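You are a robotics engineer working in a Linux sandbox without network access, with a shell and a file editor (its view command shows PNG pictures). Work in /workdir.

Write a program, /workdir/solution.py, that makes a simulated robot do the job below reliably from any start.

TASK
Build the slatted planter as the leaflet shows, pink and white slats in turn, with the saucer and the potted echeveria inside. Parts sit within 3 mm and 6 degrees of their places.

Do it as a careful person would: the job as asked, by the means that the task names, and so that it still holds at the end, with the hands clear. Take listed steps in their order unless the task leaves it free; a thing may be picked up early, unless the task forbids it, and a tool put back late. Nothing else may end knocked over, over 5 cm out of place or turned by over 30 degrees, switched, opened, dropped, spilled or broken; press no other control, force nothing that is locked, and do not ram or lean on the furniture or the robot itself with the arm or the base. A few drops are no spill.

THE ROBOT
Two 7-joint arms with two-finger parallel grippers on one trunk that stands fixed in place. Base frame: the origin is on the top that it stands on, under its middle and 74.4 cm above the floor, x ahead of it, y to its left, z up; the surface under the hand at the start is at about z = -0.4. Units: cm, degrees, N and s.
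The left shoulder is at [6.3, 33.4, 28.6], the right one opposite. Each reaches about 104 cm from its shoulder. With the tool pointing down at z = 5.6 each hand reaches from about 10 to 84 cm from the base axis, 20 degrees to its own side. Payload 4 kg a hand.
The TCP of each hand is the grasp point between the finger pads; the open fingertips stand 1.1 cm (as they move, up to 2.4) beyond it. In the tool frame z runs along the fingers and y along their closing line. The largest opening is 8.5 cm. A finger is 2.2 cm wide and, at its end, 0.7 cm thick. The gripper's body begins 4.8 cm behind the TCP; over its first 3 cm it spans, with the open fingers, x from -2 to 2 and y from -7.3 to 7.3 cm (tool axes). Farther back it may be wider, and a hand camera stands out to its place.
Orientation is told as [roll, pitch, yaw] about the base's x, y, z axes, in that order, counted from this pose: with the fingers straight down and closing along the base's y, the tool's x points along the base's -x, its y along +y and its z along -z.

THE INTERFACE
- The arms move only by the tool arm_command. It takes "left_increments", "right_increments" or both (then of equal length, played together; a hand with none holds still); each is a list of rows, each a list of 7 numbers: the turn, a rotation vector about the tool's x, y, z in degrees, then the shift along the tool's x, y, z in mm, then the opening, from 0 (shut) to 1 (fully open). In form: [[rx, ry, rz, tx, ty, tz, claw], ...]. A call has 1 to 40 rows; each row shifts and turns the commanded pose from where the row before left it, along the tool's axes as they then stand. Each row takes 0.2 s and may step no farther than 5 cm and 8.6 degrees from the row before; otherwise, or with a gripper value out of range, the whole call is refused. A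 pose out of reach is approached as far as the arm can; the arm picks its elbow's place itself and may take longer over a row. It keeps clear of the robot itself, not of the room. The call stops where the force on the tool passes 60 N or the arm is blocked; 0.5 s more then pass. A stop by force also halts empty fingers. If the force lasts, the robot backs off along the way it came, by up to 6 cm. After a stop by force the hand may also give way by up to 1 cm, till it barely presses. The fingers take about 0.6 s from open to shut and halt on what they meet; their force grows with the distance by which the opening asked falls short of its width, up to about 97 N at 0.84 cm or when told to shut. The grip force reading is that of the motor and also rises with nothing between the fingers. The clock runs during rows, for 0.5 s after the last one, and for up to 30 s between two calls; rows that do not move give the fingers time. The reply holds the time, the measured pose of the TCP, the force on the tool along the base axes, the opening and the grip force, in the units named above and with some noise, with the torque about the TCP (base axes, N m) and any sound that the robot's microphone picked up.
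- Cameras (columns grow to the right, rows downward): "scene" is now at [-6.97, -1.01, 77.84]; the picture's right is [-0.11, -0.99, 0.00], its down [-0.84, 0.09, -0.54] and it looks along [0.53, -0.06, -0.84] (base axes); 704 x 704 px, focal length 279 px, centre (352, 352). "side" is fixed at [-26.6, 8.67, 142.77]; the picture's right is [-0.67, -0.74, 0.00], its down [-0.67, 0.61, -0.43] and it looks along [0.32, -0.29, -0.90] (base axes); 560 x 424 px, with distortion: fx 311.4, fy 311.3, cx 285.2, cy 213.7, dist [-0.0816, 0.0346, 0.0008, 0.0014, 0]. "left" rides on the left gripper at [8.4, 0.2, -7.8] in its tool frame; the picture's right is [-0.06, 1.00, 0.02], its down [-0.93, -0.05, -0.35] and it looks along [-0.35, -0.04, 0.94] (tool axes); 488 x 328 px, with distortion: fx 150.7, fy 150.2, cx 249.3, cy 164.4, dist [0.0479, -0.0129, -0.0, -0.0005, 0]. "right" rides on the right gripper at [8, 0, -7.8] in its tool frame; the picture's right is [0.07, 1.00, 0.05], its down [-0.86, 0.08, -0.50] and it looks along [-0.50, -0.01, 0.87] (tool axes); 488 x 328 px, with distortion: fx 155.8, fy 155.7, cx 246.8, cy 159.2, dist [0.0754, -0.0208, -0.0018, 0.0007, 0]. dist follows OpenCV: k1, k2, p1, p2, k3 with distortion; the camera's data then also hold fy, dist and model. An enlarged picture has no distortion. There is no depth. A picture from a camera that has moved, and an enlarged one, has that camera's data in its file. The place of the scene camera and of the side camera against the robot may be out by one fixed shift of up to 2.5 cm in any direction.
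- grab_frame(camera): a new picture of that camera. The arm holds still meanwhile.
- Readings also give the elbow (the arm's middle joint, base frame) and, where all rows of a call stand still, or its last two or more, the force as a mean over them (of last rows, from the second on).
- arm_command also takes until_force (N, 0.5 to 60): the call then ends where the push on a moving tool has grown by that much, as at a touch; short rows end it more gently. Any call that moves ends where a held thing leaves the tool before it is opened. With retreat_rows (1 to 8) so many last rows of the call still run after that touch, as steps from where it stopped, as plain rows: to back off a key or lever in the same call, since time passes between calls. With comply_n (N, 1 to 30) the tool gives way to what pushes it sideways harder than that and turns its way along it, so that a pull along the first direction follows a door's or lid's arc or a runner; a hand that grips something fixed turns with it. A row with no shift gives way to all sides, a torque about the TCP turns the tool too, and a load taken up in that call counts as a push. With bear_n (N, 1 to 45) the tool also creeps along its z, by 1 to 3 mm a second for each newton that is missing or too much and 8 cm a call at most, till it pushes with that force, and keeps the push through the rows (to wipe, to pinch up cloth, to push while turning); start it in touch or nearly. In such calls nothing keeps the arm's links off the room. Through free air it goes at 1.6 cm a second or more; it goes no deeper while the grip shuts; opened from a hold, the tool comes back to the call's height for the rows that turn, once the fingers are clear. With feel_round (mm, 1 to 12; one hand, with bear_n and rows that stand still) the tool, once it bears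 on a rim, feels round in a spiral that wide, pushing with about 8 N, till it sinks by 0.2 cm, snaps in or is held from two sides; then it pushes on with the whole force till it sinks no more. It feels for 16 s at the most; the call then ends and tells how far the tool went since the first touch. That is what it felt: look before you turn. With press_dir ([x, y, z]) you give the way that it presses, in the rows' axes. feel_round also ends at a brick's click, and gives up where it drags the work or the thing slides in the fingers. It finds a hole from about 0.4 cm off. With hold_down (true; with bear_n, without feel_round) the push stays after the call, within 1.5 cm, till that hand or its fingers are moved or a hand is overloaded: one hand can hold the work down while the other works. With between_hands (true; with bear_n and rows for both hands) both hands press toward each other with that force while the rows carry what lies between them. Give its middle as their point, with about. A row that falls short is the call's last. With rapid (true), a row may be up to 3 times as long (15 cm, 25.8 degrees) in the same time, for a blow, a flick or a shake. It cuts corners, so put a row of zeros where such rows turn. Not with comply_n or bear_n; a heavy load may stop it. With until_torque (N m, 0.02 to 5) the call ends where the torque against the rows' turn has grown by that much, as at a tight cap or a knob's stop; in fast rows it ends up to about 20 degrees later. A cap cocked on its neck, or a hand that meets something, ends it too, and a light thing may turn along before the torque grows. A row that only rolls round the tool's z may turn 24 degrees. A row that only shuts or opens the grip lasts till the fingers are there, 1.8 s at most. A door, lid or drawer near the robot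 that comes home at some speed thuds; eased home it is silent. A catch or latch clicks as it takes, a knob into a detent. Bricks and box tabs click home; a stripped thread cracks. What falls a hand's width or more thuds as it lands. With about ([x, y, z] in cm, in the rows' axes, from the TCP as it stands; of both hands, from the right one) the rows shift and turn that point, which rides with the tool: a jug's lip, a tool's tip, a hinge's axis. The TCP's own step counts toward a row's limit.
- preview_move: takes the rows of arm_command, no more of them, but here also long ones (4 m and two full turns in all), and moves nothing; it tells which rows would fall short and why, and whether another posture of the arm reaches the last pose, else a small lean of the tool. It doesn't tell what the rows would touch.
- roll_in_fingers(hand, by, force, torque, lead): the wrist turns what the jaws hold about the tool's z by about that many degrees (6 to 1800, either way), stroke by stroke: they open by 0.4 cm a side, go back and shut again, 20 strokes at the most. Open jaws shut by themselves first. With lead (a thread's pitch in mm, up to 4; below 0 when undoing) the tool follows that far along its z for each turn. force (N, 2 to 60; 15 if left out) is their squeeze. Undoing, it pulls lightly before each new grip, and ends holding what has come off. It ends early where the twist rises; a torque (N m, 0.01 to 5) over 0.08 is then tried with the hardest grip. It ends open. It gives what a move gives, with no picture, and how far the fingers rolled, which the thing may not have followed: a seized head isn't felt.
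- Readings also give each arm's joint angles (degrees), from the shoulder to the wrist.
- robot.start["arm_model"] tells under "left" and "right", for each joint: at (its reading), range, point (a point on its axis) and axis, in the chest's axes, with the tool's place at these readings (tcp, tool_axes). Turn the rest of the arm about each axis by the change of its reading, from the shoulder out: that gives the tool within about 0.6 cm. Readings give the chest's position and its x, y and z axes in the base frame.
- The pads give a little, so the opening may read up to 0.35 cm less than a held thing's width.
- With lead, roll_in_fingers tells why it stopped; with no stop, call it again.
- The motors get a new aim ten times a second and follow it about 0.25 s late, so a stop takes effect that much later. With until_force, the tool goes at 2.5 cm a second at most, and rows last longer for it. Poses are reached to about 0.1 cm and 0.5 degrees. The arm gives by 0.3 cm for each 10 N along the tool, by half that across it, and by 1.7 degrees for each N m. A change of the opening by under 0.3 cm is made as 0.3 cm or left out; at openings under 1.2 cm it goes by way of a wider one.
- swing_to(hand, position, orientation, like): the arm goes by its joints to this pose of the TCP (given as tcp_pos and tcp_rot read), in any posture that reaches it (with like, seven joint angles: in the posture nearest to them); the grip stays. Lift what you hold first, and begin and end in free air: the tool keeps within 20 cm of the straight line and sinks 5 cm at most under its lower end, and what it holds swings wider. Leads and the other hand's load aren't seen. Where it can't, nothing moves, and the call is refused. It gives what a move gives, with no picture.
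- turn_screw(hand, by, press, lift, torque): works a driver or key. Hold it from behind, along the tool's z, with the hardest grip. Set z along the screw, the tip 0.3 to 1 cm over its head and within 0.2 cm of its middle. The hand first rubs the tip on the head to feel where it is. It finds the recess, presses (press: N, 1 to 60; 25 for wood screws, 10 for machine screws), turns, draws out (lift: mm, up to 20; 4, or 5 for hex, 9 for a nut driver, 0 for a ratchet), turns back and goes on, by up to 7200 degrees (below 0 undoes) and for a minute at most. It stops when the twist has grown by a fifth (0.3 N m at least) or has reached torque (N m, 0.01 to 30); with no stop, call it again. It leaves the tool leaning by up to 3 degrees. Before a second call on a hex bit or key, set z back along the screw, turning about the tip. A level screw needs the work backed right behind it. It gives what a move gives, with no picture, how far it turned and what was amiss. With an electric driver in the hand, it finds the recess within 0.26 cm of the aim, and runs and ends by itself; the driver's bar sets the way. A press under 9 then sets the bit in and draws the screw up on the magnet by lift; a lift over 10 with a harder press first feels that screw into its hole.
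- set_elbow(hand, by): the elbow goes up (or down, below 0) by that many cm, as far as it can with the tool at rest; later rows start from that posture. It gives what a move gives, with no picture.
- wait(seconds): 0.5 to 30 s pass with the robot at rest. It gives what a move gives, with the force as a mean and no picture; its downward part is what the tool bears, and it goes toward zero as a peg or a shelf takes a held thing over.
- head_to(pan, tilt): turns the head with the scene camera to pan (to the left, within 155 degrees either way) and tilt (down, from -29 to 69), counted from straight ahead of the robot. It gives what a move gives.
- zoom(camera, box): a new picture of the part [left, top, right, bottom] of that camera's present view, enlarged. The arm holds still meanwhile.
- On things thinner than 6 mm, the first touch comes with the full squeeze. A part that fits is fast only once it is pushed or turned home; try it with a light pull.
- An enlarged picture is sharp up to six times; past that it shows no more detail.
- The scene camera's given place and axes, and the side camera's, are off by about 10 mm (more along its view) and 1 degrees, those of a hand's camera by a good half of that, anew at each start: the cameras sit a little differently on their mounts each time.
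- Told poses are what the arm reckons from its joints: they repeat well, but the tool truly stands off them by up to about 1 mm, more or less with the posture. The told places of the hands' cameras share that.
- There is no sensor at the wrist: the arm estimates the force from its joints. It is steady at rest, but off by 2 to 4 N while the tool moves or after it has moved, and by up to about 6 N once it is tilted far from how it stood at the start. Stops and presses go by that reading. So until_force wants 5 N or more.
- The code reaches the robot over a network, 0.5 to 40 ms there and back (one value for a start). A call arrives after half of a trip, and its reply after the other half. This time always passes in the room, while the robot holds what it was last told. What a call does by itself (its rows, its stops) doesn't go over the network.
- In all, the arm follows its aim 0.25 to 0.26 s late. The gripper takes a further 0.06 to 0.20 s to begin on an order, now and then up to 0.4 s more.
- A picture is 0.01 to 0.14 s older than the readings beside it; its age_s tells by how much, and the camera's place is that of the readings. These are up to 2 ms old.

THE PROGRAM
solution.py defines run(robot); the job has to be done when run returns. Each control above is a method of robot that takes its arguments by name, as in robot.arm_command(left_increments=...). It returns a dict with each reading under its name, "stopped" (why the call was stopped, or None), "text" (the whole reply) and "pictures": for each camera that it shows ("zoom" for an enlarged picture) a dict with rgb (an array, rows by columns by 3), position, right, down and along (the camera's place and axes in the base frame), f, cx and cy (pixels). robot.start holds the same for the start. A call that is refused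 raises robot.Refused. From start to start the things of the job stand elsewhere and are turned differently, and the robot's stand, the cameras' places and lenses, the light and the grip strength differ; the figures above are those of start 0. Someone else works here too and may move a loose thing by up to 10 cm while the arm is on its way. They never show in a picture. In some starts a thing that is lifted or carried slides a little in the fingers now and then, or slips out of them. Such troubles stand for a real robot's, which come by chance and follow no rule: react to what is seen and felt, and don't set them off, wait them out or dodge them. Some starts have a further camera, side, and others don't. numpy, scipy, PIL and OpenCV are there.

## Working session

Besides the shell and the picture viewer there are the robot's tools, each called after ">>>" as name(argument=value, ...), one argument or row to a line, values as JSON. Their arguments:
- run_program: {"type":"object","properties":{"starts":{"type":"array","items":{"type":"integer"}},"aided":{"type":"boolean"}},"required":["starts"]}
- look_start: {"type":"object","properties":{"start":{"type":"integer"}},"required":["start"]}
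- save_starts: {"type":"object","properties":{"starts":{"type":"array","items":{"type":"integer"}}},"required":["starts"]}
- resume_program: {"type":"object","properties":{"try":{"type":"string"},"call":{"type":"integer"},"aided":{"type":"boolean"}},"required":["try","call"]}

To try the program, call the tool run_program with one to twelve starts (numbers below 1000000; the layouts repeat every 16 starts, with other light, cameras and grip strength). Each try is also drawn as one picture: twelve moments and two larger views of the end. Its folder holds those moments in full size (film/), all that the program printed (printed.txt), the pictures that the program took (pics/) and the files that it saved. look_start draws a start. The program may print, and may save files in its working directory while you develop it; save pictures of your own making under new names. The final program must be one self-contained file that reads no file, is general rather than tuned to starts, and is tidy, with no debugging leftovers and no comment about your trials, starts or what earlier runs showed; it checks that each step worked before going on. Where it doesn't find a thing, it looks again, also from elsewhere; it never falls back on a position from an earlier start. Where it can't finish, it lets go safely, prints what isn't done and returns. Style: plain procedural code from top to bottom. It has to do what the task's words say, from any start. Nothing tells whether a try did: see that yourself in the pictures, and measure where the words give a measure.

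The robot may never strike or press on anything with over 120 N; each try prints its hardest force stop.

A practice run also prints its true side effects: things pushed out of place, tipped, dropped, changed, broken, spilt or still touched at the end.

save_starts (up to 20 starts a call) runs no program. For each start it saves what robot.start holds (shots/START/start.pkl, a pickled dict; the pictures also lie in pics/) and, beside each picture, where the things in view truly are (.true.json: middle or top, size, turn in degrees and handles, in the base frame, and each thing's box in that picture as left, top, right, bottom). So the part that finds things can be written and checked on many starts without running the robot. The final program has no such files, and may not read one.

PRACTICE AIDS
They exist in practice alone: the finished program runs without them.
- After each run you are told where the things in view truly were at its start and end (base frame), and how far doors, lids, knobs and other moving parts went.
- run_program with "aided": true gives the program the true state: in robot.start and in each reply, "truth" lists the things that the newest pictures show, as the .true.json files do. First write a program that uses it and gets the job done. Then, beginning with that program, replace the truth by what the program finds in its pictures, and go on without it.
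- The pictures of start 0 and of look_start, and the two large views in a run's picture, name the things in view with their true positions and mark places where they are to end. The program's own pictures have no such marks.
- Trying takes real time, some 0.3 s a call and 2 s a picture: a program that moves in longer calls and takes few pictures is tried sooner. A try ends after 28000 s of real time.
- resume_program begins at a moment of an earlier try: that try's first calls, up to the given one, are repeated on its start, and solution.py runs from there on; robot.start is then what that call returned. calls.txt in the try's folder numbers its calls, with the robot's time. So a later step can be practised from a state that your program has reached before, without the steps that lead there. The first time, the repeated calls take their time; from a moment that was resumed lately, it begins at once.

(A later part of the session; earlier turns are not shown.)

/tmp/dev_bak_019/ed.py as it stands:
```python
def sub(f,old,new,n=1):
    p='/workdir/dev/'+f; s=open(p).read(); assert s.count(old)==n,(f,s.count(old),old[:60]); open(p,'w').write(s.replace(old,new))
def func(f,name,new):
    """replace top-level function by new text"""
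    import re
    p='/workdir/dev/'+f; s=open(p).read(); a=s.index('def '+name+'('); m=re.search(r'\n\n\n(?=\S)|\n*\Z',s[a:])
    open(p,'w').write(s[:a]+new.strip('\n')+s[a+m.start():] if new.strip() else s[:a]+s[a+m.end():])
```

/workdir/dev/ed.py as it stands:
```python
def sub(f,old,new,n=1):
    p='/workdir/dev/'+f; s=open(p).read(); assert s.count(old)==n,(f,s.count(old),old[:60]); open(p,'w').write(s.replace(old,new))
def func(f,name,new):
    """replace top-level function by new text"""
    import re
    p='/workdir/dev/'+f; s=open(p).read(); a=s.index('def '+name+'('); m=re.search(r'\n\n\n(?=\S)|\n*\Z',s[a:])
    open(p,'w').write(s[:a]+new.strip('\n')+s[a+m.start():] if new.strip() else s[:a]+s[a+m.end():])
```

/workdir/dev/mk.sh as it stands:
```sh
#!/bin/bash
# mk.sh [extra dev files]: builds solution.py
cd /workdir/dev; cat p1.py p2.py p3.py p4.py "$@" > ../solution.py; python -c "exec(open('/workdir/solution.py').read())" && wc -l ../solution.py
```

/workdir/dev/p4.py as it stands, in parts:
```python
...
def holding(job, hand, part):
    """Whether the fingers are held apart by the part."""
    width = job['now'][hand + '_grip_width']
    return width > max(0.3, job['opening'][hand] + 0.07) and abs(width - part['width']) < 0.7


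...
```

```bash
cd /workdir/dev && sed -n 1,300p p4.py
```

```text
# ---------------------------------------------------------------- choosing a grip and a seat

def slat_flips():
    return [np.eye(4)] + [turn(180 * axis) for axis in (Z, X, Y)]


def grip(frame, depth, width, margin, cost=0.0, use='build'):
    """A grip whose fingertips reach so deep along the frame's z, to build the part in, pass it on or set it aside."""
    return {'hold': frame @ shift(0, 0, depth - fingertip(width)), 'width': width, 'use': use,
            'cost': cost + {'build': 0, 'pass': 5, 'aside': 12}[use], 'opening': min(FULL_OPENING, width + margin)}


def slat_grips(scale, upright):
    down, grips = turn(Y * 180), []
    for flip in slat_flips():
        for lean, aside in product(steps(18 if upright else 30, 6), [0] if upright else steps(0.7, 0.7)):
            frame = flip @ shift(aside, 0, SLAT_L / 2 * scale - 1.2) @ down @ turn(Y * lean)
            grips.append(grip(frame, 1.3, SLAT_T * scale, 1.9, abs(lean) / 20 + abs(aside)))
        if upright:
            continue
        for (roll, width), along, lean in product(((0, SLAT_T), (90, SLAT_W)), (1.7, 1.0, 2.6, 0, -1.3, -2.6),
                                                  range(0, 121, 15)):
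            frame = flip @ shift(0, 0, along) @ turn(Z * roll) @ down @ turn(Y * lean)
            for depth, margin in product((0.9, 0.5, 0.1, -0.08), (1.6, 0.6)):
                cost = abs(lean - 90) / 60 + 0.3 / (depth + 0.3) + abs(along - 1.7) + 0.5 / margin
                grips.append(grip(frame, depth, width * scale, margin, cost, 'pass' if along > 0 else 'aside'))
        for lean, aside, depth, margin in product(range(0, 180, 15), steps(0.7, 0.7), (0.5, 0.2, 0), (1.2, 0.6)):
            frame = flip @ turn(X * 90) @ turn(Y * lean) @ shift(aside, 0, 0)
            grips.append(grip(frame, depth, SLAT_L * scale, margin, 0.5 / margin - 4 * depth + abs(aside), 'aside'))
    return grips


def ring_grips(scale, upright):
    inner = np.sqrt((RING_BORE * scale) ** 2 - 1.1 ** 2)
    wall = PLATE_R * scale - inner
    grips = [grip(pointing_down((0, 0, 0), yaw) @ shift(0, way * (inner + wall / 2), 0), depth, wall, 1.6, 1 - depth)
             for yaw, way, depth in product(range(0, 360, 45), (1, -1), (RING_H * scale, 0.8))]
    for yaw, roll, lean in [] if upright else product(range(0, 360, 45), (90, -90), steps(30, 15)):
        frame = turn(Z * yaw) @ shift(PLATE_R * scale, 0, -RING_H * scale / 2) @ turn(Y * -90) @ turn(Z * roll)
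        grips.append(grip(frame @ turn(Y * lean), 1.7, RING_H * scale, 1.6, abs(lean) / 30, 'pass'))
    return grips


def grips_for(job, part, upright):
    """The usual grips for the part as it stands upright, or all its grips."""
    scale = job['scale']
    if part['kind'] in ('slat', 'ring'):
        return (slat_grips if part['kind'] == 'slat' else ring_grips)(scale, upright)
    radius, depth, margins = (SAUCER_R, 0.95, (1.6, 0.8)) if part['kind'] == 'saucer' else (POT_R, 1.35, (3, 1.6))
    frames = [(turn(Y * 180), 0, 'build')]
    if part['kind'] == 'saucer':
        frames.append((shift(0, 0, -SAUCER_H * scale), 0, 'pass'))
    elif not upright:  # a slanted grip can stand a lying pot up; with a square one it can at least be turned
        frames += [(shift(0, 0, -POT_COLLAR / 2) @ turn(Y * (180 - lean)), abs(lean - 45) / 10, 'aside')
                   for lean in (35, 45, 55, 85, -85)]
    return [grip(turn(Z * yaw) @ frame, depth * scale, 2 * radius * scale, margin, cost + 0.5 / margin, use)
            for yaw, margin, (frame, cost, use) in product(range(0, 360, 15), margins, frames)]


def seats_for(job, part):
    """All the poses, in the base's frame, in which the part is where the leaflet wants it."""
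    scale = job['scale']
    if part['kind'] == 'slat':
        slots = [slot_frame(k, scale) @ shift(0, 0, (SLAT_L / 2 - BASE_DEPTH) * scale)
                 for k in range(part['colour'] == 'white', 8, 2)]
        taken = [other['seat'][:3, 3] for other in job['parts'] if 'seat' in other and other is not part]
        return [slot @ flip for slot in slots if norm(taken - slot[:3, 3], axis=1).min() > 1 for flip in slat_flips()]
    top = {'saucer': SAUCER_H, 'ring': SLAT_L, 'pot': POT_H + SAUCER_FLOOR}[part['kind']] - BASE_DEPTH
    return [shift(0, 0, top * scale) @ turn(Z * yaw) for yaw in range(0, 360, 45 if part['kind'] == 'ring' else 15)]


def release_opening(part, width):
    return width + {'slat': 0.85, 'ring': 1.1, 'saucer': 1.4, 'pot': 2.6}[part['kind']]


def cheapest(options, extra):
    """Of (cost, ...) options the one whose cost with its extra cost is least, or None if none is possible."""
    best, least = None, np.inf
    for option in sorted(options, key=lambda entry: entry[0]):
        if option[0] >= least:
            break
        cost = option[0] + extra(*option[1:])
        if cost < least:
            best, least = (cost, *option[1:]), cost
    return best


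def crowding(job, pose, opening, points):
    """A cost for how near the hand comes to other things at this pose and on its way in."""
    room = clearance(job, placed(pose, hand_boxes(opening)), points)
    for back in (2.5, 5):
        if room > 0.05:
            room = min(room, clearance(job, placed(pose @ shift(0, 0, -back), hand_boxes(opening)), points))
    return 0.6 / room - 0.2 if room > 0.05 else np.inf


def choose_seat(job, hand, part, hold, width, points):
    """The seat that this hand reaches best with this hold: (cost, seat, tool pose) or None."""
    poses = [(seat, job['base']['pose'] @ seat @ hold) for seat in seats_for(job, part)]
    options = [(strain(job, hand, pose), seat, pose) for seat, pose in poses if pose[2, 2] < -0.8]
    return cheapest(options, lambda seat, pose: 0.3 * crowding(job, pose, release_opening(part, width), points))


def choose_grip(job, part, change=0.3, usual=True):
    """The best hand and grip for the part as it lies, with a cost for changing hands: (cost, hand, grip) or None."""
    points, options, upright = obstacles(job, part), [], usual and is_upright(part)
    for option, hand in product(grips_for(job, part, upright), SIDE):
        pose = part['pose'] @ option['hold']
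        if pose[2, 2] < -0.6:
            cost = max(strain(job, hand, pose), strain(job, hand, pose @ shift(0, 0, -4)))
            cost += option['cost'] + change * (hand in job['parked']) + 3 * (1 + pose[2, 2])
            for who, tried in part.get('failed', []):
                if norm(gap(pose, tried)[:3]) < 0.8 and abs(pose[:3, 1] @ tried[:3, 1]) > 0.9:
                    cost += 2 + (who == hand and pose[:3, 0] @ tried[:3, 0] > 0.9)
            options.append((cost, hand, option))

    def extra(hand, option):
        pose = part['pose'] @ option['hold']
        if not clearance(job, placed(pose, gripper_boxes(option['width'])), points):
            return np.inf
        cost = crowding(job, pose, option['opening'], points)
        if option['use'] == 'build' and cost < np.inf:
            cost += (choose_seat(job, hand, part, option['hold'], option['width'], points) or (np.inf,))[0]
        return cost

    return cheapest(options, extra) or (choose_grip(job, part, change, False) if upright else None)


# ---------------------------------------------------------------- finding a part that has moved or fallen

def colour_mask(job, view, part):
    """Where the view shows the part's colour outside the things that are accounted for."""
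    mask = (colour_map(view, part['colour']) > 0.5).astype(np.uint8)
    for other in job['parts']:
        points = carry(other['pose'], model_of(job, other)['skin'])
        if other is not part and other['colour'] == part['colour'] and carry(inv(view['pose']), points)[:, 2].min() > 1:
            cv2.fillConvexPoly(mask, cv2.convexHull(np.rint(project(view, points)).astype(np.int32)), 0)
    if part['colour'] == 'white':  # the table is white, too
        pixels = np.dstack(np.indices(mask.shape)[::-1])
        mask[off_board(job, on_level(view, pixels, board_level(job))) > -0.5] = 0
    size = int(0.3 * view['f'] / (view['pose'][2, 3] - board_level(job))) + 1
    return cv2.morphologyEx(mask, cv2.MORPH_OPEN, np.ones((size, size)))


def likely_places(job, view, part):
    """Where in a wide view the part may lie, by its colour or by a flat slat's outline; the likeliest first."""
    _, _, stats, middles = cv2.connectedComponentsWithStats(colour_mask(job, view, part))
    patches = []
    for area, point in zip(stats[1:, cv2.CC_STAT_AREA], on_level(view, middles[1:], board_level(job) + 1.5)):
        area = area / pixels_per_cm(view, point) ** 2 / radius_of(job, part) ** 2
        behind_fingers = hidden(view['pose'][:3, 3], point[None], view['hides'])[0]
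        if 0.1 < area < 6 and within_fence(job, point) and not behind_fingers:
            patches.append((abs(np.log(area / 1.2)) + norm(point[:2] - part['pose'][:2, 3]) / 10, point))
    places = [point for _, point in sorted(patches, key=lambda entry: entry[0])[:2]]
    if part['kind'] == 'slat':
        spots = part['pose'][:3, 3] + grid(steps(21, 0.35), steps(21, 0.35), [0])
        spots[:, 2] = floor_under(job, spots) + SLAT_T / 2
        flat = [shift(part['pose'][:3, 3]) @ turn(Z * yaw) @ turn(X * 90) for yaw in range(0, 180, 9)]
        pose, share = match(job, [view], part, flat, spots[within_fence(job, spots)] - part['pose'][:3, 3], 0.35,
                            (1, 1, 0.3, 5, 5, 9), 6)
        if share > SURE and all(norm(point[:2] - pose[:2, 3]) > 2 for point in places):
            places.append(pose[:3, 3])
    return places


def all_poses(job, part, point):
    """The part turned every way about this point."""
    middle = bounds(model_of(job, part))[0]
    tilts, rolls = {'slat': (range(0, 91, 10), np.arange(0, 180, 22.5)),
                    'ring': (range(0, 91, 10), range(0, 45, 9))}.get(part['kind'], (range(0, 181, 10), [0]))
    poses = []
    for tilt in tilts:
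        for yaw, roll in product(np.linspace(0, 360, int(32 * np.sin(np.radians(tilt))) + 1, endpoint=False), rolls):
            pose = shift(point) @ turn(Z * yaw) @ turn(Y * tilt) @ turn(Z * roll) @ inv(middle)
            poses.append(above_floor(job, part, pose))
    return poses


def identify(job, part, point):
    """Looks at this place from three sides for the part, lying in any way; tells whether it is there."""
    hand = nearer_hand(job, point)
    views = look_around(job, hand, point, radius_of(job, part) + 3, easy_yaw(job, hand, point), 3)
    cells = point + grid(steps(5, 0.3), steps(5, 0.3), np.arange(-2.4, 8, 0.3))
    cells = cells[cells[:, 2] > floor_under(job, cells)]
    for view in views:
        pixels = project(view, cells)
        cells = cells[(pick(colour_mask(job, view, part), pixels) > 0) & in_frame(view, pixels)]
    offsets = grid(steps(1.4, 0.35), steps(1.4, 0.35), (0, 0.45, 0.9, 1.35))
    for middle in [cells.mean(0), point] if len(cells) > 20 else [point]:
        poses = all_poses(job, part, middle - Z)
        pose, _ = match(job, views, part, poses, offsets, 0.35, (1, 1, 1, 15, 15, 15), 16)
        pose, share = match(job, views, part, [pose], grid(*[steps(0.3, 0.15)] * 3), 0.15, (1, 1, 1, 9, 9, 9))
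        if share > SURE * (1 if part['kind'] == 'slat' else 1.3):
            part['pose'] = above_floor(job, part, pose)
            return True
    return False


def seek(job, part):
    """Searches for a part that isn't where it was: from the hand, from the head, and from the hand farther off."""
    last = np.r_[part['pose'][:2, 3], board_level(job)]
    for offset in ((0, 0, 0), None, (7, 0, 0), (0, 12, 0), (0, -12, 0)):
        if offset is None:
            view = look_from_head(job, last, 25)
        else:
            hand = nearer_hand(job, last + offset)
            over = pointing_down(last + offset + 22 * Z, easy_yaw(job, hand, last + offset))
            cruise_to(job, hand, over @ shift(-3, 0, 0))
            view = look(job, hand, last + offset, 22)
        if part['kind'] != 'slat':
            part['pose'] = shift(*last[:2], part['home'][2, 3])
            if spot_upright(job, view, part):
                hand = nearer_hand(job, part['pose'][:3, 3])
                if locate(job, hand, part, easy_yaw(job, hand, part['pose'][:3, 3])):
                    return True
        if any(identify(job, part, point) for point in likely_places(job, view, part)):
            return True
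    return False


def watch_pot(job, hand, part):
    """The pot is tall enough to be in a hand's way, so where it is near the part, see where it stands now."""
    pot = next(other for other in job['parts'] if other['kind'] == 'pot')
    apart = norm(pot['pose'][:2, 3] - part['pose'][:2, 3])
    if pot is part or 'seat' in pot or apart > (18 if part['pose'][2, 3] > board_level(job) + 3 else 24):
        return
    before = pot['pose']
    seen = spot_upright(job, look(job, hand, middle_of(job, pot), 14), pot, 0.35)
    if not seen or norm(gap(before, pot['pose'])[:2]) > 1:
        for view in look_around(job, hand, middle_of(job, pot), 14, yaw_of(job['aim'][hand])):
            spot_upright(job, view, pot, 0.35)


# ---------------------------------------------------------------- picking up

def holding(job, hand, part):
    """Whether the fingers are held apart by the part."""
    width = job['now'][hand + '_grip_width']
    return width > max(0.3, job['opening'][hand] + 0.07) and abs(width - part['width']) < 0.7


def close_on(job, hand, part, choice, views):
    """Comes up to the part, measures it once more from near, and grips it; tells whether it is held."""
    model, others = model_of(job, part), boxes_near(job, part['pose'][:3, 3], part)
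    if not move(job, hand, part['pose'] @ choice['hold'] @ shift(0, 0, -4), rest=1):
        return False
    view = look(job, hand, middle_of(job, part), radius_of(job, part) + 0.8)
    pose, _ = fit(views + [view], model, part['pose'], (0.3, 0.3, 0.15, 0.7, 0.7, 2), others)
    if fit([view], model, pose, (0.05, 0.05, 0.05, 0.3, 0.3, 0.3), others, 0.1)[1] < 0.8 * SURE:
        return False
    part['pose'], part['width'] = above_floor(job, part, pose), choice['width']
    goal = part['pose'] @ choice['hold']
    settle(job, hand, goal @ shift(0, 0, -3))
    if move(job, hand, goal, stride=0.5, until_force=TOUCH):
        settle(job, hand, goal)
    else:
        move(job, hand, job['aim'][hand] @ shift(0, 0, -0.12))
    if norm(gap(tool_pose(job, hand), goal)[:3]) > 0.3:
        return False
    set_opening(job, hand, choice['width'] - (1 if part['kind'] == 'ring' or choice['width'] < 1 else 0.4))
    part['held'] = inv(tool_pose(job, hand)) @ part['pose']
    return holding(job, hand, part)


def back_off(job, hand, opening):
    set_opening(job, hand, opening)
    move(job, hand, job['aim'][hand] @ shift(0, 0, -4), stride=1.5)


def pick_up(job, part):
    """Finds the part and grips it; gives the hand and the grip, or None."""
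    for _ in range(9):
        if part.pop('lost', False) and not seek(job, part):
            part['lost'] = True
            break
        _, hand, choice = choose_grip(job, part) or (0, nearer_hand(job, part['pose'][:3, 3]), None)
        yaw = yaw_of(part['pose'] @ choice['hold']) if choice else easy_yaw(job, hand, part['pose'][:3, 3])
        views = locate(job, hand, part, yaw)
        if not views:
            part['lost'] = True
            continue
        watch_pot(job, hand, part)
        _, better, choice = choose_grip(job, part, 3) or (0, hand, None)
        if not choice:
            break
        if better != hand:
            continue
        goal = part['pose'] @ choice['hold']
        near = goal @ shift(0, 0, -4)
        job['opening'][hand] = choice['opening']
        if cruise_to(job, hand, at_height(near, max(near[2, 3], board_level(job) + CRUISE))):
            if close_on(job, hand, part, choice, views):
                return hand, choice
            back_off(job, hand, choice['opening'])
        part.setdefault('failed', []).append((hand, goal))
    return None


# ---------------------------------------------------------------- carrying and building in
```

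```bash
cd /workdir/dev && sed -n 301,600p p4.py
```

```text
def slide_of(view, held, down, scale):
    """How far a slat that shows only its narrow side has slid: that side is plain, and ends at the shoulders."""
    side = np.sign(carry(inv(held), view['pose'][:3, 3])[0])
    strip = grid([side * SLAT_W / 2], (-0.1, 0, 0.1), np.linspace(-1, 1, 100) * (SLAT_L / 2 - TENON_L)) * scale
    slides, scores = np.arange(-0.9, 2.0, 0.02), []
    for slide in slides:
        points = carry(held, strip) + slide * down
        pixels = project(view, points)
        slope = sum(pick(slopes, pixels) * way for slopes, way in zip(view['slopes'], unit(pixels[99] - pixels[0])))
        slope[hidden(view['pose'][:3, 3], points, view['hides'])] = 0
        slope = norm(slope.reshape(3, 100, 3).mean(0), axis=1)
        clear = slope / (slope + 0.03)
        scores.append(clear[0] + clear[-1] - clear[7:-7].max() - 0.15 * min(1, abs(slide) / 0.3))
    return slides[np.argmax(scores)]


def measure_held(job, hand, part):
    """Sees how the part sits in the fingers, where it may have slid; tells whether it is still there."""
    if not holding(job, hand, part):
        return False
    tool, model, held = tool_pose(job, hand), model_of(job, part), part['held']
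    part['pose'], down = tool @ held, -tool[2, :3]
    view = look(job, hand, middle_of(job, part), radius_of(job, part) + 0.8)
    view['pose'] = inv(tool) @ view['pose']
    view['hides'] = placed(inv(tool), view['hides'] + boxes_near(job, tool[:3, 3], part))
    if part['kind'] == 'slat':
        slide = slide_of(view, held, down, job['scale']) if abs(held[1, 1]) > 0.9 and is_upright(part) else 0
        held = nudged(held, down * slide * (abs(slide) > 0.21))
        held, _ = fit([view], model, held, (0.002, 0.15, 0.002, 0.5, 0.01, 0.5))
    else:
        tilted = [nudged(held, 0, (X if part['kind'] == 'ring' else Y) * tilt) for tilt in steps(12, 4)]
        held, share = fit([view], model, held, (0.04, 0.15, 0.02, 0.5, 0.1, 1))
        for guess in search([view], model, tilted, np.outer(np.arange(-1, 1.6, 0.1), down), 0.1):
            pose, seen = fit([view], model, guess, (0.3, 0.3, 1, 8, 8, 3))
            if seen > share + 0.05:
                held, share = pose, seen
    part['held'], part['pose'] = held, tool @ held
    return True


def carry_to(job, hand, part, goal):
    """Lifts the part till its way is free, and takes it to a place over the goal."""
    start, points = job['aim'][hand], obstacles(job, part)
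    boxes = hand_boxes(part['width']) + placed(part['held'], [bounds(model_of(job, part))])
    for height in max(start[2, 3], goal[2, 3]) + np.arange(0, 20):
        ends = at_height(start, height), at_height(goal, height)
        way = [ends[0]] + route(job, hand, *ends, 1.5)
        if all(clearance(job, placed(nudged(pose, -Z), boxes), points) > 0.7 for pose in way):
            break
    arrived = move(job, hand, ends[0], stride=2.0) and move(job, hand, ends[1], stride=3.0, rest=1)
    part['pose'] = tool_pose(job, hand) @ part['held']
    return arrived


def lower_into(job, hand, goal, entry):
    """Feels down to the goal, which lies so deep in its seat; gives how far above the goal the hand stops."""
    for force in (TOUCH, TOUCH, 2.5 * TOUCH):
        move(job, hand, at_height(job['aim'][hand], goal[2, 3] - 0.35), stride=0.3, until_force=force)
        left = tool_pose(job, hand)[2, 3] - goal[2, 3]
        if left < 0.3 or abs(left - entry) < 0.35:
            break
    return left


def build_in(job, hand, part):
    """Takes the held part to its seat and lets go of it there; tells whether it went in."""
    plan = choose_seat(job, hand, part, inv(part['held']), part['width'], obstacles(job, part))
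    if not plan or not carry_to(job, hand, part, plan[2]):
        return False
    seat, entry = plan[1], BASE_DEPTH * job['scale']
    hover = (SLAT_L if part['kind'] == 'pot' else entry) + 1.1
    for x, y in ((0, 0), (0, 0), (0.22, 0), (-0.22, 0), (0, 0.2), (0, -0.2), (0.45, 0), (-0.45, 0)):
        if not measure_held(job, hand, part):
            return False
        move(job, hand, nudged(job['base']['pose'] @ seat @ inv(part['held']), Z * hover), stride=2.0, rest=1)
        if not measure_held(job, hand, part):
            return False
        measure_planter(job, [look(job, hand, job['base']['pose'][:3, 3] + 2 * Z, PLATE_R + 1.8)], part)
        goal = job['base']['pose'] @ seat @ shift(x, y, 0) @ inv(part['held'])
        settle(job, hand, nudged(goal, Z * (hover - 0.3)))
        left = lower_into(job, hand, goal, entry)
        if left < (0.3 if part['kind'] in ('slat', 'ring') else 0.75) or not holding(job, hand, part):
            part['seat'], part['pose'] = seat, job['base']['pose'] @ seat
            back_off(job, hand, release_opening(part, part['width']))
            return True
        move(job, hand, at_height(job['aim'][hand], goal[2, 3] + hover), stride=1.0, rest=1)
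    return False


def resting_poses(job, part, points, avoid):
    """Poses, with their costs, in which the part can be left: in a rack, or on a free spot of the board."""
    model, here, poses = model_of(job, part), middle_of(job, part), []
    if part['kind'] == 'slat':
        slots = [rack['pose'] @ place for rack in job['parts'] if rack['kind'] == 'rack'
                 for place in rack_places(job['scale'])]
        slots = [slot for slot in slots if clearance(job, placed(nudged(slot, 1.5 * Z), model['boxes']), points)]
        poses = [(max(0, 14 - norm(slot[:2, 3] - avoid[:2])) - 3, slot @ flip)
                 for slot in slots for flip in slat_flips()]
    spots = np.r_[here[:2], board_level(job)] + grid(steps(30, 1.5), steps(45, 1.5), [0])
    spots = spots[off_board(job, spots) < -5]
    costs = norm(spots - here, axis=1) / 30 + np.maximum(0, 18 - norm((spots - avoid)[:, :2], axis=1)) / 2
    costs += np.maximum(0, 4.5 + radius_of(job, part) - cKDTree(points[:, :2]).query(spots[:, :2])[0])
    ups = [(0, up) for up in ((X, -X, Y, -Y) if part['kind'] == 'slat' else [Z])] + [(6, part['pose'][2, :3])]
    for index, (extra, up), yaw in product(np.argsort(costs)[:60:6], ups, steps(180, 30)):
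        pose = nudged(nudged(part['pose'], 0, swing(part['pose'][:3, :3] @ up, Z)), 0, Z * yaw)
        outside = carry(pose, model['skin'])
        pose = nudged(pose, spots[index] - (*outside[:, :2].mean(0), outside[:, 2].min()))
        poses.append((costs[index] + extra + pose[0, 2] * (part['kind'] == 'pot'), pose))
    return poses


def set_aside(job, hand, part, avoid=np.zeros(3)):
    """Puts the held part down out of the way, and away from the place to avoid."""
    points, opening = obstacles(job, part), release_opening(part, part['width'])
    goals = [(cost, pose, pose @ inv(part['held'])) for cost, pose in resting_poses(job, part, points, avoid)]
    options = [(cost + strain(job, hand, goal) + 9 * short, pose, nudged(goal, Z * short))
               for (cost, pose, goal), short in product(goals, (0.2, 1.5)) if goal[2, 2] < -0.2]
    plan = cheapest(options, lambda pose, goal: crowding(job, goal, opening, points))
    if plan and carry_to(job, hand, part, nudged(plan[2], 3 * Z)) and measure_held(job, hand, part):
        goal = plan[1] @ inv(part['held'])
        settle(job, hand, nudged(goal, 3.5 * Z))
        move(job, hand, nudged(goal, -0.4 * Z), stride=0.3, until_force=TOUCH)
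    part['pose'] = tool_pose(job, hand) @ part['held']
    back_off(job, hand, opening)


def make_room(job, part):
    """Sets aside a neighbour that keeps the hand from gripping the part; tells whether it did."""
    here = middle_of(job, part)
    movable = [other for other in job['parts'] if other is not part and other['kind'] != 'rack'
               and ('seat' not in other or (other['kind'] == 'slat' and part['kind'] != 'pot'))]
    movable = sorted(movable, key=lambda other: norm(middle_of(job, other) - here))[:7]
    groups = [*combinations(movable, 1), *combinations(movable[:5], 2), *(movable[:count] for count in range(3, 8))]
    for group in groups:
        rest = [other for other in job['parts'] if not any(other is member for member in group)]
        if choose_grip({**job, 'parts': rest}, part):
            for other in group:
                taken = choose_grip(job, other) and pick_up(job, other)
                if taken:
                    other.pop('seat', None)
                    set_aside(job, taken[0], other, here)
                    return True
    return False


def plan_hand_over(job, giver, part):
    """Where this hand holds the part out, and how the other one takes it: (cost, tool pose, grip) or None."""
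    taker, options = OTHER[giver], []
    own = skin(hand_boxes(part['width'] + 2)[2:], 0.7) + 99 * Z
    for choice in grips_for(job, part, True):
        relative = part['held'] @ choice['hold']
        if choice['use'] != 'build' or relative[2, 2] > 0.4:
            continue
        room = clearance(job, placed(nudged(relative, 99 * Z), hand_boxes(choice['opening'])), own)
        for yaw, tilt in product(steps(40, 20), steps(30, 15)) if room > 0.1 else []:
            across = unit(Z - relative[:3, 2]) * SIDE[taker]
            ahead = unit(np.cross(Z + relative[:3, 2] - 0.3 * X, across))
            give = np.eye(4)
            give[:3, :3] = ahead, across, np.cross(ahead, across)
            give = shift(job['base']['pose'][:3, 3] + (9, 0, 15)) @ turn(Z * yaw) @ turn(X * tilt) @ give
            cost = strain(job, giver, give) + strain(job, taker, give @ relative) + (abs(yaw) + abs(tilt)) / 100
            options.append((cost + 3 * choice['cost'], give, choice))
    points = obstacles(job, part)
    return cheapest(options, lambda give, choice: crowding(job, give, part['width'], points)
                    + crowding(job, give @ part['held'] @ choice['hold'], choice['opening'], points))


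def hand_over(job, giver, part):
    """Passes the part to the other hand, which takes it by its free end; gives the hand that holds it then."""
    plan = plan_hand_over(job, giver, part)
    if not plan or not carry_to(job, giver, part, plan[1]) or not holding(job, giver, part):
        return giver
    taker, choice, given, views = OTHER[giver], plan[2], dict(part), []
    goal, give = part['pose'] @ choice['hold'], tool_pose(job, giver)
    job['opening'][taker] = choice['opening']
    move(job, taker, goal @ shift(0, 0, -16))
    for aside in (6, -6):
        move(job, taker, goal @ shift(-3, aside, -7), rest=1)
        views.append(look(job, taker, middle_of(job, part), radius_of(job, part) + 1.5))
        views[-1]['hides'] += placed(give, gripper_boxes(part['width']))
    poses = [give @ turn(Y * tilt) @ part['held'] for tilt in steps(18, 6)]
    part['pose'], share = match(job, views, part, poses, grid(*[steps(1, 0.2)] * 3), 0.2, (1, 1, 1, 5, 5, 5))
    if share > 0.8 * SURE and close_on(job, taker, part, choice, views):
        back_off(job, giver, given['width'] + 2)
        leaver = giver
    else:
        part.update(given)
        back_off(job, taker, choice['opening'])
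        leaver = taker
    move(job, leaver, job['aim'][leaver] @ shift(0, 0, -10))
    park(job, leaver)
    return OTHER[leaver]


def is_seated(job, hand, parts):
    """Looks whether these parts sit in their seats, if need be from a second side; the others lose their seats."""
    centre, doubtful = job['base']['pose'][:3, 3] + 3 * Z, [(part, None, 0) for part in parts]
    yaw, easy = yaw_of(job['aim'][hand]), easy_yaw(job, hand, centre)
    for yaw in (yaw, yaw + np.copysign(80, wrap(easy - yaw))):
        views = look_around(job, hand, centre, PLATE_R + 2, yaw)
        measure_planter(job, views, None)
        parts, doubtful = [entry[0] for entry in doubtful], []
        for part in parts:
            middle = bounds(model_of(job, part))[0]
            pose, share = match(job, views, part, [part['pose']], np.outer(np.arange(0, 1.2, 0.2), Z), 0.2,
                                (0.3, 0.3, 0.3, 3, 3, 3))
            off = gap(part['pose'] @ middle, pose @ middle)
            if share < SURE or norm(off[:3]) > 0.3 or norm(off[3:5]) > 5:
                doubtful.append((part, pose, share))
        if not doubtful:
            break
    for part, pose, share in doubtful:
        del part['seat']
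        part['pose'], part['lost'] = pose, share < SURE
    return not doubtful


def install(job, part):
    """Gets one part into its seat, trying again where it moves, slips or jams; tells whether the job can go on."""
    below = [other for other in job['parts'] if other['kind'] == {'ring': 'slat', 'pot': 'ring'}.get(part['kind'])]
    for _ in range(10):
        hand = 'right' if 'left' in job['parked'] else 'left'
        on_top = part['kind'] == 'ring' and norm(gap(part['pose'], job['base']['pose'])[:2]) < PLATE_R
        if below and is_upright(part) and not (on_top or part.get('lost') or is_seated(job, hand, below)):
            return True
        taken = pick_up(job, part)
        if not taken:
            if part.get('lost') or choose_grip(job, part) or not make_room(job, part):
                return False
            continue
        hand, choice = taken
        holder = hand_over(job, hand, part) if choice['use'] == 'pass' else hand
        if (choice['use'] == 'build' or (holder != hand and not below)) and build_in(job, holder, part):
            if is_seated(job, holder, [part]):
                return True
        elif holding(job, holder, part):
            set_aside(job, holder, part)
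        else:
            print('The %s slipped out of the fingers.' % name_of(part))
            back_off(job, holder, release_opening(part, part['width']))
            if not seek(job, part):
                return False
    return False


# ---------------------------------------------------------------- the job

def name_of(part):
    return {'slat': part['colour'] + ' slat', 'ring': 'top ring', 'pot': 'potted echeveria'}.get(part['kind'], 'saucer')


def still_to_do(job):
    """The parts that aren't built in, in the leaflet's order; of like ones, those near the working hand first."""
    order = ['saucer', 'pink slat', 'white slat', 'top ring', 'potted echeveria']
    side = -1 if 'left' in job['parked'] else 1
    loose = [part for part in job['parts'] if part['kind'] != 'rack' and 'seat' not in part]
    return sorted(loose, key=lambda part: (order.index(name_of(part)), -side * part['pose'][1, 3]))


def build(job):
    """Does the job as far as it goes; gives what is left to do."""
    missing = survey(job)
    if missing:
        return ['all parts (the %s could not be found)' % missing]
    for _ in range(25):
        if not still_to_do(job) or not install(job, still_to_do(job)[0]):
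            break
    return [name_of(part) for part in still_to_do(job)]


def let_go(job, hand):
    """Where the fingers still hold something, feels down till it stands, and opens them."""
    if job['now'][hand + '_grip_width'] > max(0.3, job['opening'][hand] + 0.15):
        job['aim'][hand] = tool_pose(job, hand)
        move(job, hand, at_height(job['aim'][hand], board_level(job)), stride=0.5, until_force=TOUCH)
        back_off(job, hand, job['now'][hand + '_grip_width'] + 1.2)


def run(robot):
    job = begin(robot)
    try:
        left = build(job)
    except (robot.Refused, ValueError, IndexError) as trouble:
        print('Stopped:', trouble)
        left = [name_of(part) for part in still_to_do(job)] or ['all parts']
    for hand in SIDE:
        let_go(job, hand)
        park(job, hand)
    print('Not done; still to be built in: %s.' % ', '.join(left) if left else 'The planter is built.')
```

```bash
cd /workdir && ls runs | tail -14; d=$(ls -d runs/025*start428* | head -1); ls $d; cat dev/hook.py | head -80; grep -n "slat/white" $d/trace.txt | head -60 | cut -c1-220
```

```text
024_start422
024_start423
025_start423
025_start424
025_start425
025_start426
025_start427
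025_start428
025_start429
025_start430
025_start431
025_start432
025_start433
025_start434
calls.txt
film
film.png
log.pkl
pics
printed.txt
solution.py
trace.txt


# ======== development hook
import pickle, time, traceback
np.set_printoptions(precision=2, suppress=True, linewidth=220)
DEV = {'views': [], 'lines': [], 'depth': 0, 'job': None}
def say(*a):
    j = DEV['job']; DEV['lines'].append('%6.1f v%-3d ' % (j['now']['t'] if j else 0, len(DEV['views'])) + ' ' * DEV['depth'] + ' '.join(str(x) for x in a))
def p6(T): return np.r_[T[:3, 3], turn_of(T)]
def brief(x):
    if isinstance(x, dict) and 'kind' in x: return '%s/%s@%s' % (x['kind'], x['colour'], x['pose'][:3, 3])
    if isinstance(x, dict) and 'hold' in x: return 'grip(%s w%.2f o%.1f %s)' % (p6(turn(Y*180) @ x['hold']).round(1), x['width'], x['opening'], x['use'])
    if isinstance(x, dict): return '.'
    if isinstance(x, np.ndarray): return str(p6(x) if x.shape == (4, 4) else x if x.size < 7 else '..')
    if isinstance(x, tuple): return '(' + ' '.join(brief(y) for y in x) + ')'
    if isinstance(x, list): return '[%d]' % len(x)
    if isinstance(x, float): return '%.2f' % x
    return str(x)
def traced(name, before=False):
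    f = globals()[name]
    def g(*a, **k):
        args = ' '.join(brief(x) for x in a if isinstance(x, str) or (isinstance(x, dict) and 'kind' in x))
        if before: say('>', name, args)
        DEV['depth'] += 1; t = time.process_time()
        try: r = f(*a, **k)
        finally: DEV['depth'] -= 1
        say(name, args, '->', brief(r), 'cpu%.0f' % (time.process_time() - t) if time.process_time() - t > 2 else '')
        return r
    globals()[name] = g
def after(name, fn):
    f = globals()[name]
    def g(*a, **k):
        pre = [dict(x) if isinstance(x, dict) else x for x in a]
        r = f(*a, **k); fn(r, pre, *a, **k); return r
    globals()[name] = g
def _look(v, pre, job, cam, point, radius):
    v['id'] = len(DEV['views'])
    DEV['views'].append(dict(pic=DEV['pic'], pose=v['pose'], board=v['board'], hides=v['hides'], cam=cam, fits=[], scale=job['scale'],
        parts=[dict(p) for p in job['parts']], tool={h: tool_pose(job, h) for h in SIDE}, t=job['now']['t'], truth=DEV.get('truth'),
        by=[f.name for f in traceback.extract_stack() if f.name not in ('g', '_look')][-3:]))
def _fit(r, pre, views, model, *a, **k):
    for v in views: DEV['views'][v['id']]['fits'].append((next((n for n, m in DEV['job']['models'].items() if m is model), 'base'), DEV['views'][v['id']]['pose'] @ inv(v['pose']) @ r[0], r[1]))
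def _truth(part):
    n = {'slat': 'slat', 'pot': 'echev', 'ring': 'top ring', 'saucer': 'saucer', 'base': 'planter base'}[part['kind']]
    c = middle_of(DEV['job'], part); T = [x for x in DEV.get('truth') or [] if n in x['name']]
    if not T: return ''
    t = min(T, key=lambda x: norm(x['centre'] - c)); return 'TRUE-EST %s tilt %s' % (t['centre'] - c, t['tilt'])
def _held(r, pre, job, hand, part):
    say('held', r, 'change', gap(pre[2]['held'], part['held']), 'shares', np.array([f[2] for f in DEV['views'][-1]['fits']]), 'w', job['now'][hand + '_grip_width'], job['now'][hand + '_finger_force'], _truth(part))
def _move(r, pre, job, hand, *goals, **k):
    n = job['now']
    g = gap(job['aim'][hand], tool_pose(job, hand))
    if norm(g[:3]) > 0.3: say('off', g)
    if not r and 'as much as was asked' not in str(n['stopped']):
        say('MOVE FAILED', hand, brief(goals[-1]) if goals else '', 'at', brief(tool_pose(job, hand)), n[hand + '_joint angles'], str(n['stopped'])[:90], [x[:70] for x in n if x not in job['robot'].start and 'mean' not in x][:3])
def _planter(r, pre, job, views, skip):
    say('planter', r, gap(DEV.setdefault('B', job['base']['pose']), job['base']['pose'])[[0, 1, 5]], np.array([f[2] for f in DEV['views'][-1]['fits']]))
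def _seated(r, pre, job, hand, parts):
    say('seated', r, [(str(gap(p['pose'], f[1])), round(f[2], 2)) for p in parts[:1] for f in sorted([f for f in DEV['views'][-1]['fits'] if f[0] == p['kind']], key=lambda f: -f[2])[:1]], _truth(parts[0]))
after('make_view', lambda r, pre, pic, *a: DEV.update(pic=pic)); after('look', _look); after('fit', _fit); after('measure_held', _held)
after('move', _move); after('measure_planter', _planter); after('is_seated', _seated); after('begin', lambda r, *a: DEV.update(job=r))
for n in 'match spot_upright calibrate solve_mount find_slats choose_grip close_on lower_into carry_to identify likely_places'.split(): traced(n)
for n in 'survey install seek hand_over set_aside make_room'.split(): traced(n, True)
class Spy:
    def __init__(s, r): s.r = r
    def __getattr__(s, n):
        f = getattr(s.r, n)
        if n not in ('zoom', 'swing_to'): return f
        def g(**k):
            try: r = f(**k)
            except s.r.Refused as e: say('REFUSED', n, str(e)[:150]); raise
            DEV['truth'] = r.get('truth'); return r
        return g
_run = run
def run(robot):
    try: _run(Spy(robot))
    except Exception: say(traceback.format_exc()); print('CRASH')
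    finally:
        pickle.dump(DEV['views'], open('log.pkl', 'wb')); open('trace.txt', 'w').write('\n'.join(DEV['lines']) + '\n')
123: 275.0 v58  > install slat/white@[27.6  17.05  4.53]
124: 275.0 v58   choose_grip slat/white@[27.6  17.05  4.53] -> (0.68 left grip([ 0.   0.  -3.4  0.  -0.   0. ] w0.59 o2.5 build)) 
125: 278.6 v60   match slat/white@[27.6  17.05  4.53] -> ([27.63 17.07  4.62  0.11 -0.06 82.42] 0.91) 
126: 278.6 v60   choose_grip slat/white@[27.63 17.07  4.62] -> (0.68 left grip([ 0.   0.  -3.4  0.  -0.   0. ] w0.59 o2.5 build)) 
127: 289.9 v61   close_on left slat/white@[27.63 17.07  4.62] -> True 
128: 293.8 v61   carry_to left slat/white@[27.62 17.07  4.61] -> True 
134: 306.3 v66   match slat/white@[27.59  0.66  4.83] -> ([ 27.6    0.7    4.85   0.33  -0.29 127.91] 0.80) 
136: 306.3 v66  install slat/white@[27.6  17.05  4.53] -> True 
137: 306.3 v66  > install slat/white@[ 23.53 -13.53   4.63]
138: 306.3 v66   choose_grip slat/white@[ 23.53 -13.53   4.63] -> (1.05 right grip([   0.    -0.    -3.4   -0.    -0.  -180. ] w0.59 o2.5 build)) 
139: 316.7 v68   match slat/white@[ 23.53 -13.53   4.63] -> ([ 23.51 -13.52   4.66   0.19   0.15  82.43] 0.72) 
146: 316.7 v69   choose_grip slat/white@[ 23.51 -13.52   4.66] -> (0.76 right grip([   0.    -0.    -3.4   -0.    -0.  -180. ] w0.59 o2.5 build)) 
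147: 328.3 v70   close_on right slat/white@[ 23.51 -13.52   4.66] -> True 
148: 332.2 v70   carry_to right slat/white@[ 23.52 -13.52   4.66] -> True 
154: 344.5 v75   match slat/white@[33.09 -0.07  4.84] -> ([33.06 -0.05  4.95 -0.13  0.38 37.35] 0.73) 
156: 344.5 v75  install slat/white@[ 23.53 -13.53   4.63] -> True cpu2
157: 344.5 v75  > install slat/white@[ 22.44 -21.69   4.63]
158: 344.5 v75   choose_grip slat/white@[ 22.44 -21.69   4.63] -> (1.85 right grip([  -0.2   -0.    -3.3  -18.8   -0.  -179. ] w0.59 o2.5 build)) 
159: 349.1 v77   match slat/white@[ 22.44 -21.69   4.63] -> ([ 22.44 -21.65   4.64   0.04  -0.01  82.4 ] 0.89) 
162: 349.1 v78   choose_grip slat/white@[ 22.44 -21.65   4.64] -> (1.85 right grip([  -0.2   -0.    -3.3  -18.8   -0.  -179. ] w0.59 o2.5 build)) 
163: 360.9 v79   close_on right slat/white@[ 22.44 -21.65   4.64] -> True 
164: 365.5 v79   carry_to right slat/white@[ 22.43 -21.65   4.63] -> True 
170: 378.1 v84   match slat/white@[28.17  6.3   4.85] -> ([28.17  6.29  4.95  0.17  0.3  37.63] 0.77) 
172: 378.1 v84  install slat/white@[ 22.44 -21.69   4.63] -> True cpu2
173: 378.1 v84  > install slat/white@[ 22.98 -17.61   4.63]
174: 378.1 v84   choose_grip slat/white@[ 22.98 -17.61   4.63] -> (1.05 right grip([   0.    -0.    -3.4   -0.    -0.  -180. ] w0.59 o2.5 build)) 
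175: 382.0 v86   match slat/white@[ 22.98 -17.61   4.63] -> ([ 22.97 -17.59   4.61   0.04   0.02  82.32] 0.76) 
180: 382.0 v87   choose_grip slat/white@[ 22.97 -17.59   4.61] -> (1.06 right grip([   0.    -0.    -3.4   -0.    -0.  -180. ] w0.59 o2.5 build)) 
181: 393.6 v88   close_on right slat/white@[ 22.97 -17.59   4.61] -> True 
183: 395.6 v88   carry_to right slat/white@[ 22.97 -17.59   4.65] -> False 
184: 398.0 v88   > seek slat/white@[ 22.95 -17.64  13.46]
185: 399.0 v89     match slat/white@[ 22.95 -17.64  13.46] -> ([ 26.52 -18.92   1.02  73.12  61.93  59.45] 0.79) cpu2
186: 399.0 v89    likely_places slat/white@[ 22.95 -17.64  13.46] -> [2] cpu2
187: 404.9 v92     match slat/white@[ 22.95 -17.64  13.46] -> ([ 26.57 -18.75   1.93  51.4  -67.38 -84.49] 0.86) cpu15
188: 404.9 v92     match slat/white@[ 22.95 -17.64  13.46] -> ([ 26.56 -18.76   1.91  50.47 -67.81 -83.31] 0.84) 
189: 404.9 v92    identify slat/white@[ 22.95 -17.64  13.46] -> True cpu16
190: 404.9 v92   seek slat/white@[ 22.95 -17.64  13.46] -> True cpu18
191: 404.9 v92   choose_grip slat/white@[ 26.56 -18.76   1.91] -> (7.94 left grip([ -0.    1.9   0.6  46.7 -46.7  80.9] w2.62 o4.2 pass)) 
192: 431.1 v94   match slat/white@[ 26.56 -18.76   1.91] -> ([ 26.66 -18.8    1.8   50.57 -67.37 -83.96] 0.86) 
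195: 431.1 v95   choose_grip slat/white@[ 26.66 -18.8    1.8 ] -> (7.69 left grip([ -0.    1.9   0.6  46.7 -46.7  80.9] w2.62 o4.2 pass)) 
196: 443.2 v96   close_on left slat/white@[ 26.66 -18.8    1.8 ] -> True 
197: 443.2 v96   > hand_over left slat/white@[ 26.65 -18.8    1.81]
198: 448.3 v96    carry_to left slat/white@[ 26.65 -18.8    1.81] -> True 
199: 454.0 v98    match slat/white@[39.59  3.22 15.38] -> ([  39.53    3.29   15.45    1.72 -142.43 -109.88] 0.78) 
200: 463.4 v99    close_on right slat/white@[39.53  3.29 15.45] -> True 
201: 471.9 v99   hand_over left slat/white@[ 26.65 -18.8    1.81] -> right 
202: 477.3 v99   carry_to right slat/white@[39.53  3.3  15.45] -> True 
238: 541.6 v123  > set_aside right slat/white@[33.83  5.47  6.96]
239: 545.6 v123   carry_to right slat/white@[33.83  5.47  6.96] -> True 
241: 554.5 v124  set_aside right slat/white@[33.83  5.47  6.96] -> None 
242: 554.5 v124  choose_grip slat/white@[ 23.55 -13.51   4.83] -> (1.05 right grip([  -0.    -0.     3.4 -180.    -0.    -0. ] w0.59 o2.5 build)) 
243: 557.9 v126  match slat/white@[ 23.55 -13.51   4.83] -> ([  23.51  -13.59    4.67  118.43 -135.42   -0.13] 0.80) 
249: 557.9 v127  choose_grip slat/white@[ 23.51 -13.59   4.67] -> (1.05 right grip([  -0.    -0.     3.4 -180.    -0.    -0. ] w0.59 o2.5 build)) 
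250: 569.6 v128  close_on right slat/white@[ 23.51 -13.59   4.67] -> True 
251: 574.0 v128  carry_to right slat/white@[ 23.51 -13.59   4.66] -> True 
259: 586.7 v133  match slat/white@[33.82  5.42  4.86] -> ([ 33.81   5.39   4.97 161.51 -79.4   -0.01] 0.79) 
261: 586.7 v133 install slat/white@[ 22.98 -17.61   4.63] -> True cpu30
264: 589.7 v135  match slat/white@[27.42  0.63  4.86] -> ([ 27.44   0.67   4.91  -0.06  -0.02 127.47] 0.77) 
268: 589.7 v135  match slat/white@[28.23  6.25  4.87] -> ([28.22  6.25  4.94  0.06  0.01 36.92] 0.88) 
269: 589.7 v135  match slat/white@[33.86  5.44  4.87] -> ([  33.83    5.42    4.96 -161.35   79.71   -0.14] 0.81) 
```

```bash
cd /workdir && sed -n 202,240p runs/025_start428/trace.txt | cut -c1-200; echo; grep -n "MOVE FAILED" runs/025_start434/trace.txt | cut -c1-330
```

```text
 477.3 v99   carry_to right slat/white@[39.53  3.3  15.45] -> True 
 477.3 v100  held True change [ 0.    0.03  0.   -0.17  0.    0.03] shares [0.59] w 0.59 59.9 
 478.9 v101  held True change [ 0.   -0.03  0.    0.17 -0.   -0.04] shares [0.5] w 0.59 59.9 
 478.9 v102  planter True [ 0.01 -0.12  0.14] [0.75 0.75 0.26]
 486.6 v102   off [ 0.04  0.03  0.68  0.02  0.14 -0.  ]
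 486.6 v102  lower_into right -> 0.33 
 487.9 v103  held True change [ 0.   -0.03  0.    0.11 -0.    0.02] shares [0.49] w 0.59 59.9 
 489.1 v104  held True change [ 0.    0.    0.    0.15 -0.   -0.05] shares [0.44] w 0.59 60.2 
 489.1 v105  planter True [ 0.05 -0.17 -0.63] [0.74 0.74 0.69]
 496.9 v105   off [ 0.    0.    0.67  0.26 -0.18 -0.  ]
 496.9 v105  lower_into right -> 0.32 
 498.2 v106  held True change [ 0.    0.01  0.    0.06 -0.   -0.01] shares [0.44] w 0.59 60.1 
 499.5 v107  held True change [ 0.    0.    0.   -0.21 -0.   -0.07] shares [0.47] w 0.59 60.3 
 499.5 v108  planter True [ 0.09 -0.16 -0.82] [0.74 0.74 0.26]
 504.3 v108  lower_into right -> 1.33 
 505.2 v109  held True change [ 0.   -0.02  0.   -0.   -0.    0.01] shares [0.47] w 0.59 59.5 
 506.4 v110  held True change [ 0.    0.01  0.   -0.05 -0.    0.03] shares [0.29] w 0.59 60.6 
 506.4 v111  planter True [ 0.11 -0.16 -0.79] [0.75 0.75 0.29]
 514.4 v111   off [0.02 0.02 0.65 0.1  0.2  0.  ]
 514.4 v111  lower_into right -> 0.30 
 515.7 v112  held True change [ 0.   -0.02  0.    0.16 -0.   -0.  ] shares [0.53] w 0.59 59.9 
 516.9 v113  held True change [ 0.    0.02  0.   -0.01 -0.    0.05] shares [0.45] w 0.59 59.8 
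 516.9 v114  planter True [ 0.06 -0.1  -0.58] [0.75 0.75 0.73]
 521.7 v114  lower_into right -> 1.28 
 522.6 v115  held True change [ 0.   -0.01  0.   -0.03 -0.    0.02] shares [0.5] w 0.59 60.3 
 523.9 v116  held True change [ 0.   -0.    0.   -0.16 -0.    0.09] shares [0.45] w 0.59 60.2 
 523.9 v117  planter True [-0.05 -0.18 -0.11] [0.76 0.76 0.75]
 528.6 v117  lower_into right -> 1.33 
 529.5 v118  held True change [ 0.   -0.01  0.    0.13 -0.   -0.06] shares [0.39] w 0.59 60.3 
 530.8 v119  held True change [ 0.    0.02  0.    0.11 -0.    0.01] shares [0.43] w 0.59 60.2 
 530.8 v120  planter True [-0.06 -0.16 -0.14] [0.73 0.73 0.32]
 533.6 v120  lower_into right -> 1.34 
 534.6 v121  held True change [ 0.   -0.01  0.   -0.18 -0.    0.02] shares [0.51] w 0.59 60.1 
 535.8 v122  held True change [ 0.    0.01  0.    0.17 -0.   -0.05] shares [0.39] w 0.59 60.3 
 535.8 v123  planter True [-0.05 -0.16 -0.16] [0.77 0.77 0.37]
 540.7 v123  lower_into right -> 1.33 
 541.6 v123  > set_aside right slat/white@[33.83  5.47  6.96]
 545.6 v123   carry_to right slat/white@[33.83  5.47  6.96] -> True 
 545.6 v124   held True change [ 0.    0.03  0.38  0.28  0.   -0.2 ] shares [0.56] w 0.59 60.5 

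120: 301.6 v59   MOVE FAILED right [  22.9    31.88   15.01 -119.28 -128.89   -6.48] at [  24.11   31.96   15.07 -119.44 -128.73   -6.7 ] [60.7, 58.2, -36.9, 49.8, 30.9, 73.6, 5.8] None ["right joints allow a turn about the tool's z of"]
125: 306.1 v61   MOVE FAILED right [  22.9    31.91   15.01 -119.38 -128.86   -6.36] at [  24.1    32.01   14.96 -119.4  -128.73   -5.94] [60.8, 58.6, -37.1, 49.0, 30.7, 74.3, 6.2] None ["right joints allow a turn about the tool's z of"]
127: 308.8 v62   MOVE FAILED right [ 16.21  27.91  15.37 122.34 132.03  -0.  ] at [ 17.41  28.01  15.38 122.15 132.14   0.56] [64.8, 54.4, -36.9, 57.4, 30.4, 76.3, -1.6] None ['right hand out of reach, approached as far as the arm can', "right joints allow a turn about the tool's z of"]
```

```bash
cd /workdir/dev && python - <<'E'
from ed import *
sub('p4.py', "if left < (0.3 if part['kind'] in ('slat', 'ring') else 0.75) or not holding(job, hand, part):", "if left < {'ring': 0.3, 'slat': 0.5}.get(part['kind'], 0.75) or not holding(job, hand, part):")
E
grep -h "lower_into" ../runs/02[345]*/trace.txt | awk '{printf "%.1f\n",$NF}' | sort -n | uniq -c; ./mk.sh hook.py; df -h /workdir | tail -1
```

```text
      2 -0.2
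     29 -0.1
     74 -0.0
    133 0.0
    134 0.1
     12 0.2
      4 0.3
      3 0.6
      7 0.7
      1 0.8
      1 1.0
      5 1.3
1577 ../solution.py
/dev/vda        252G   11G   71G  13% /
```

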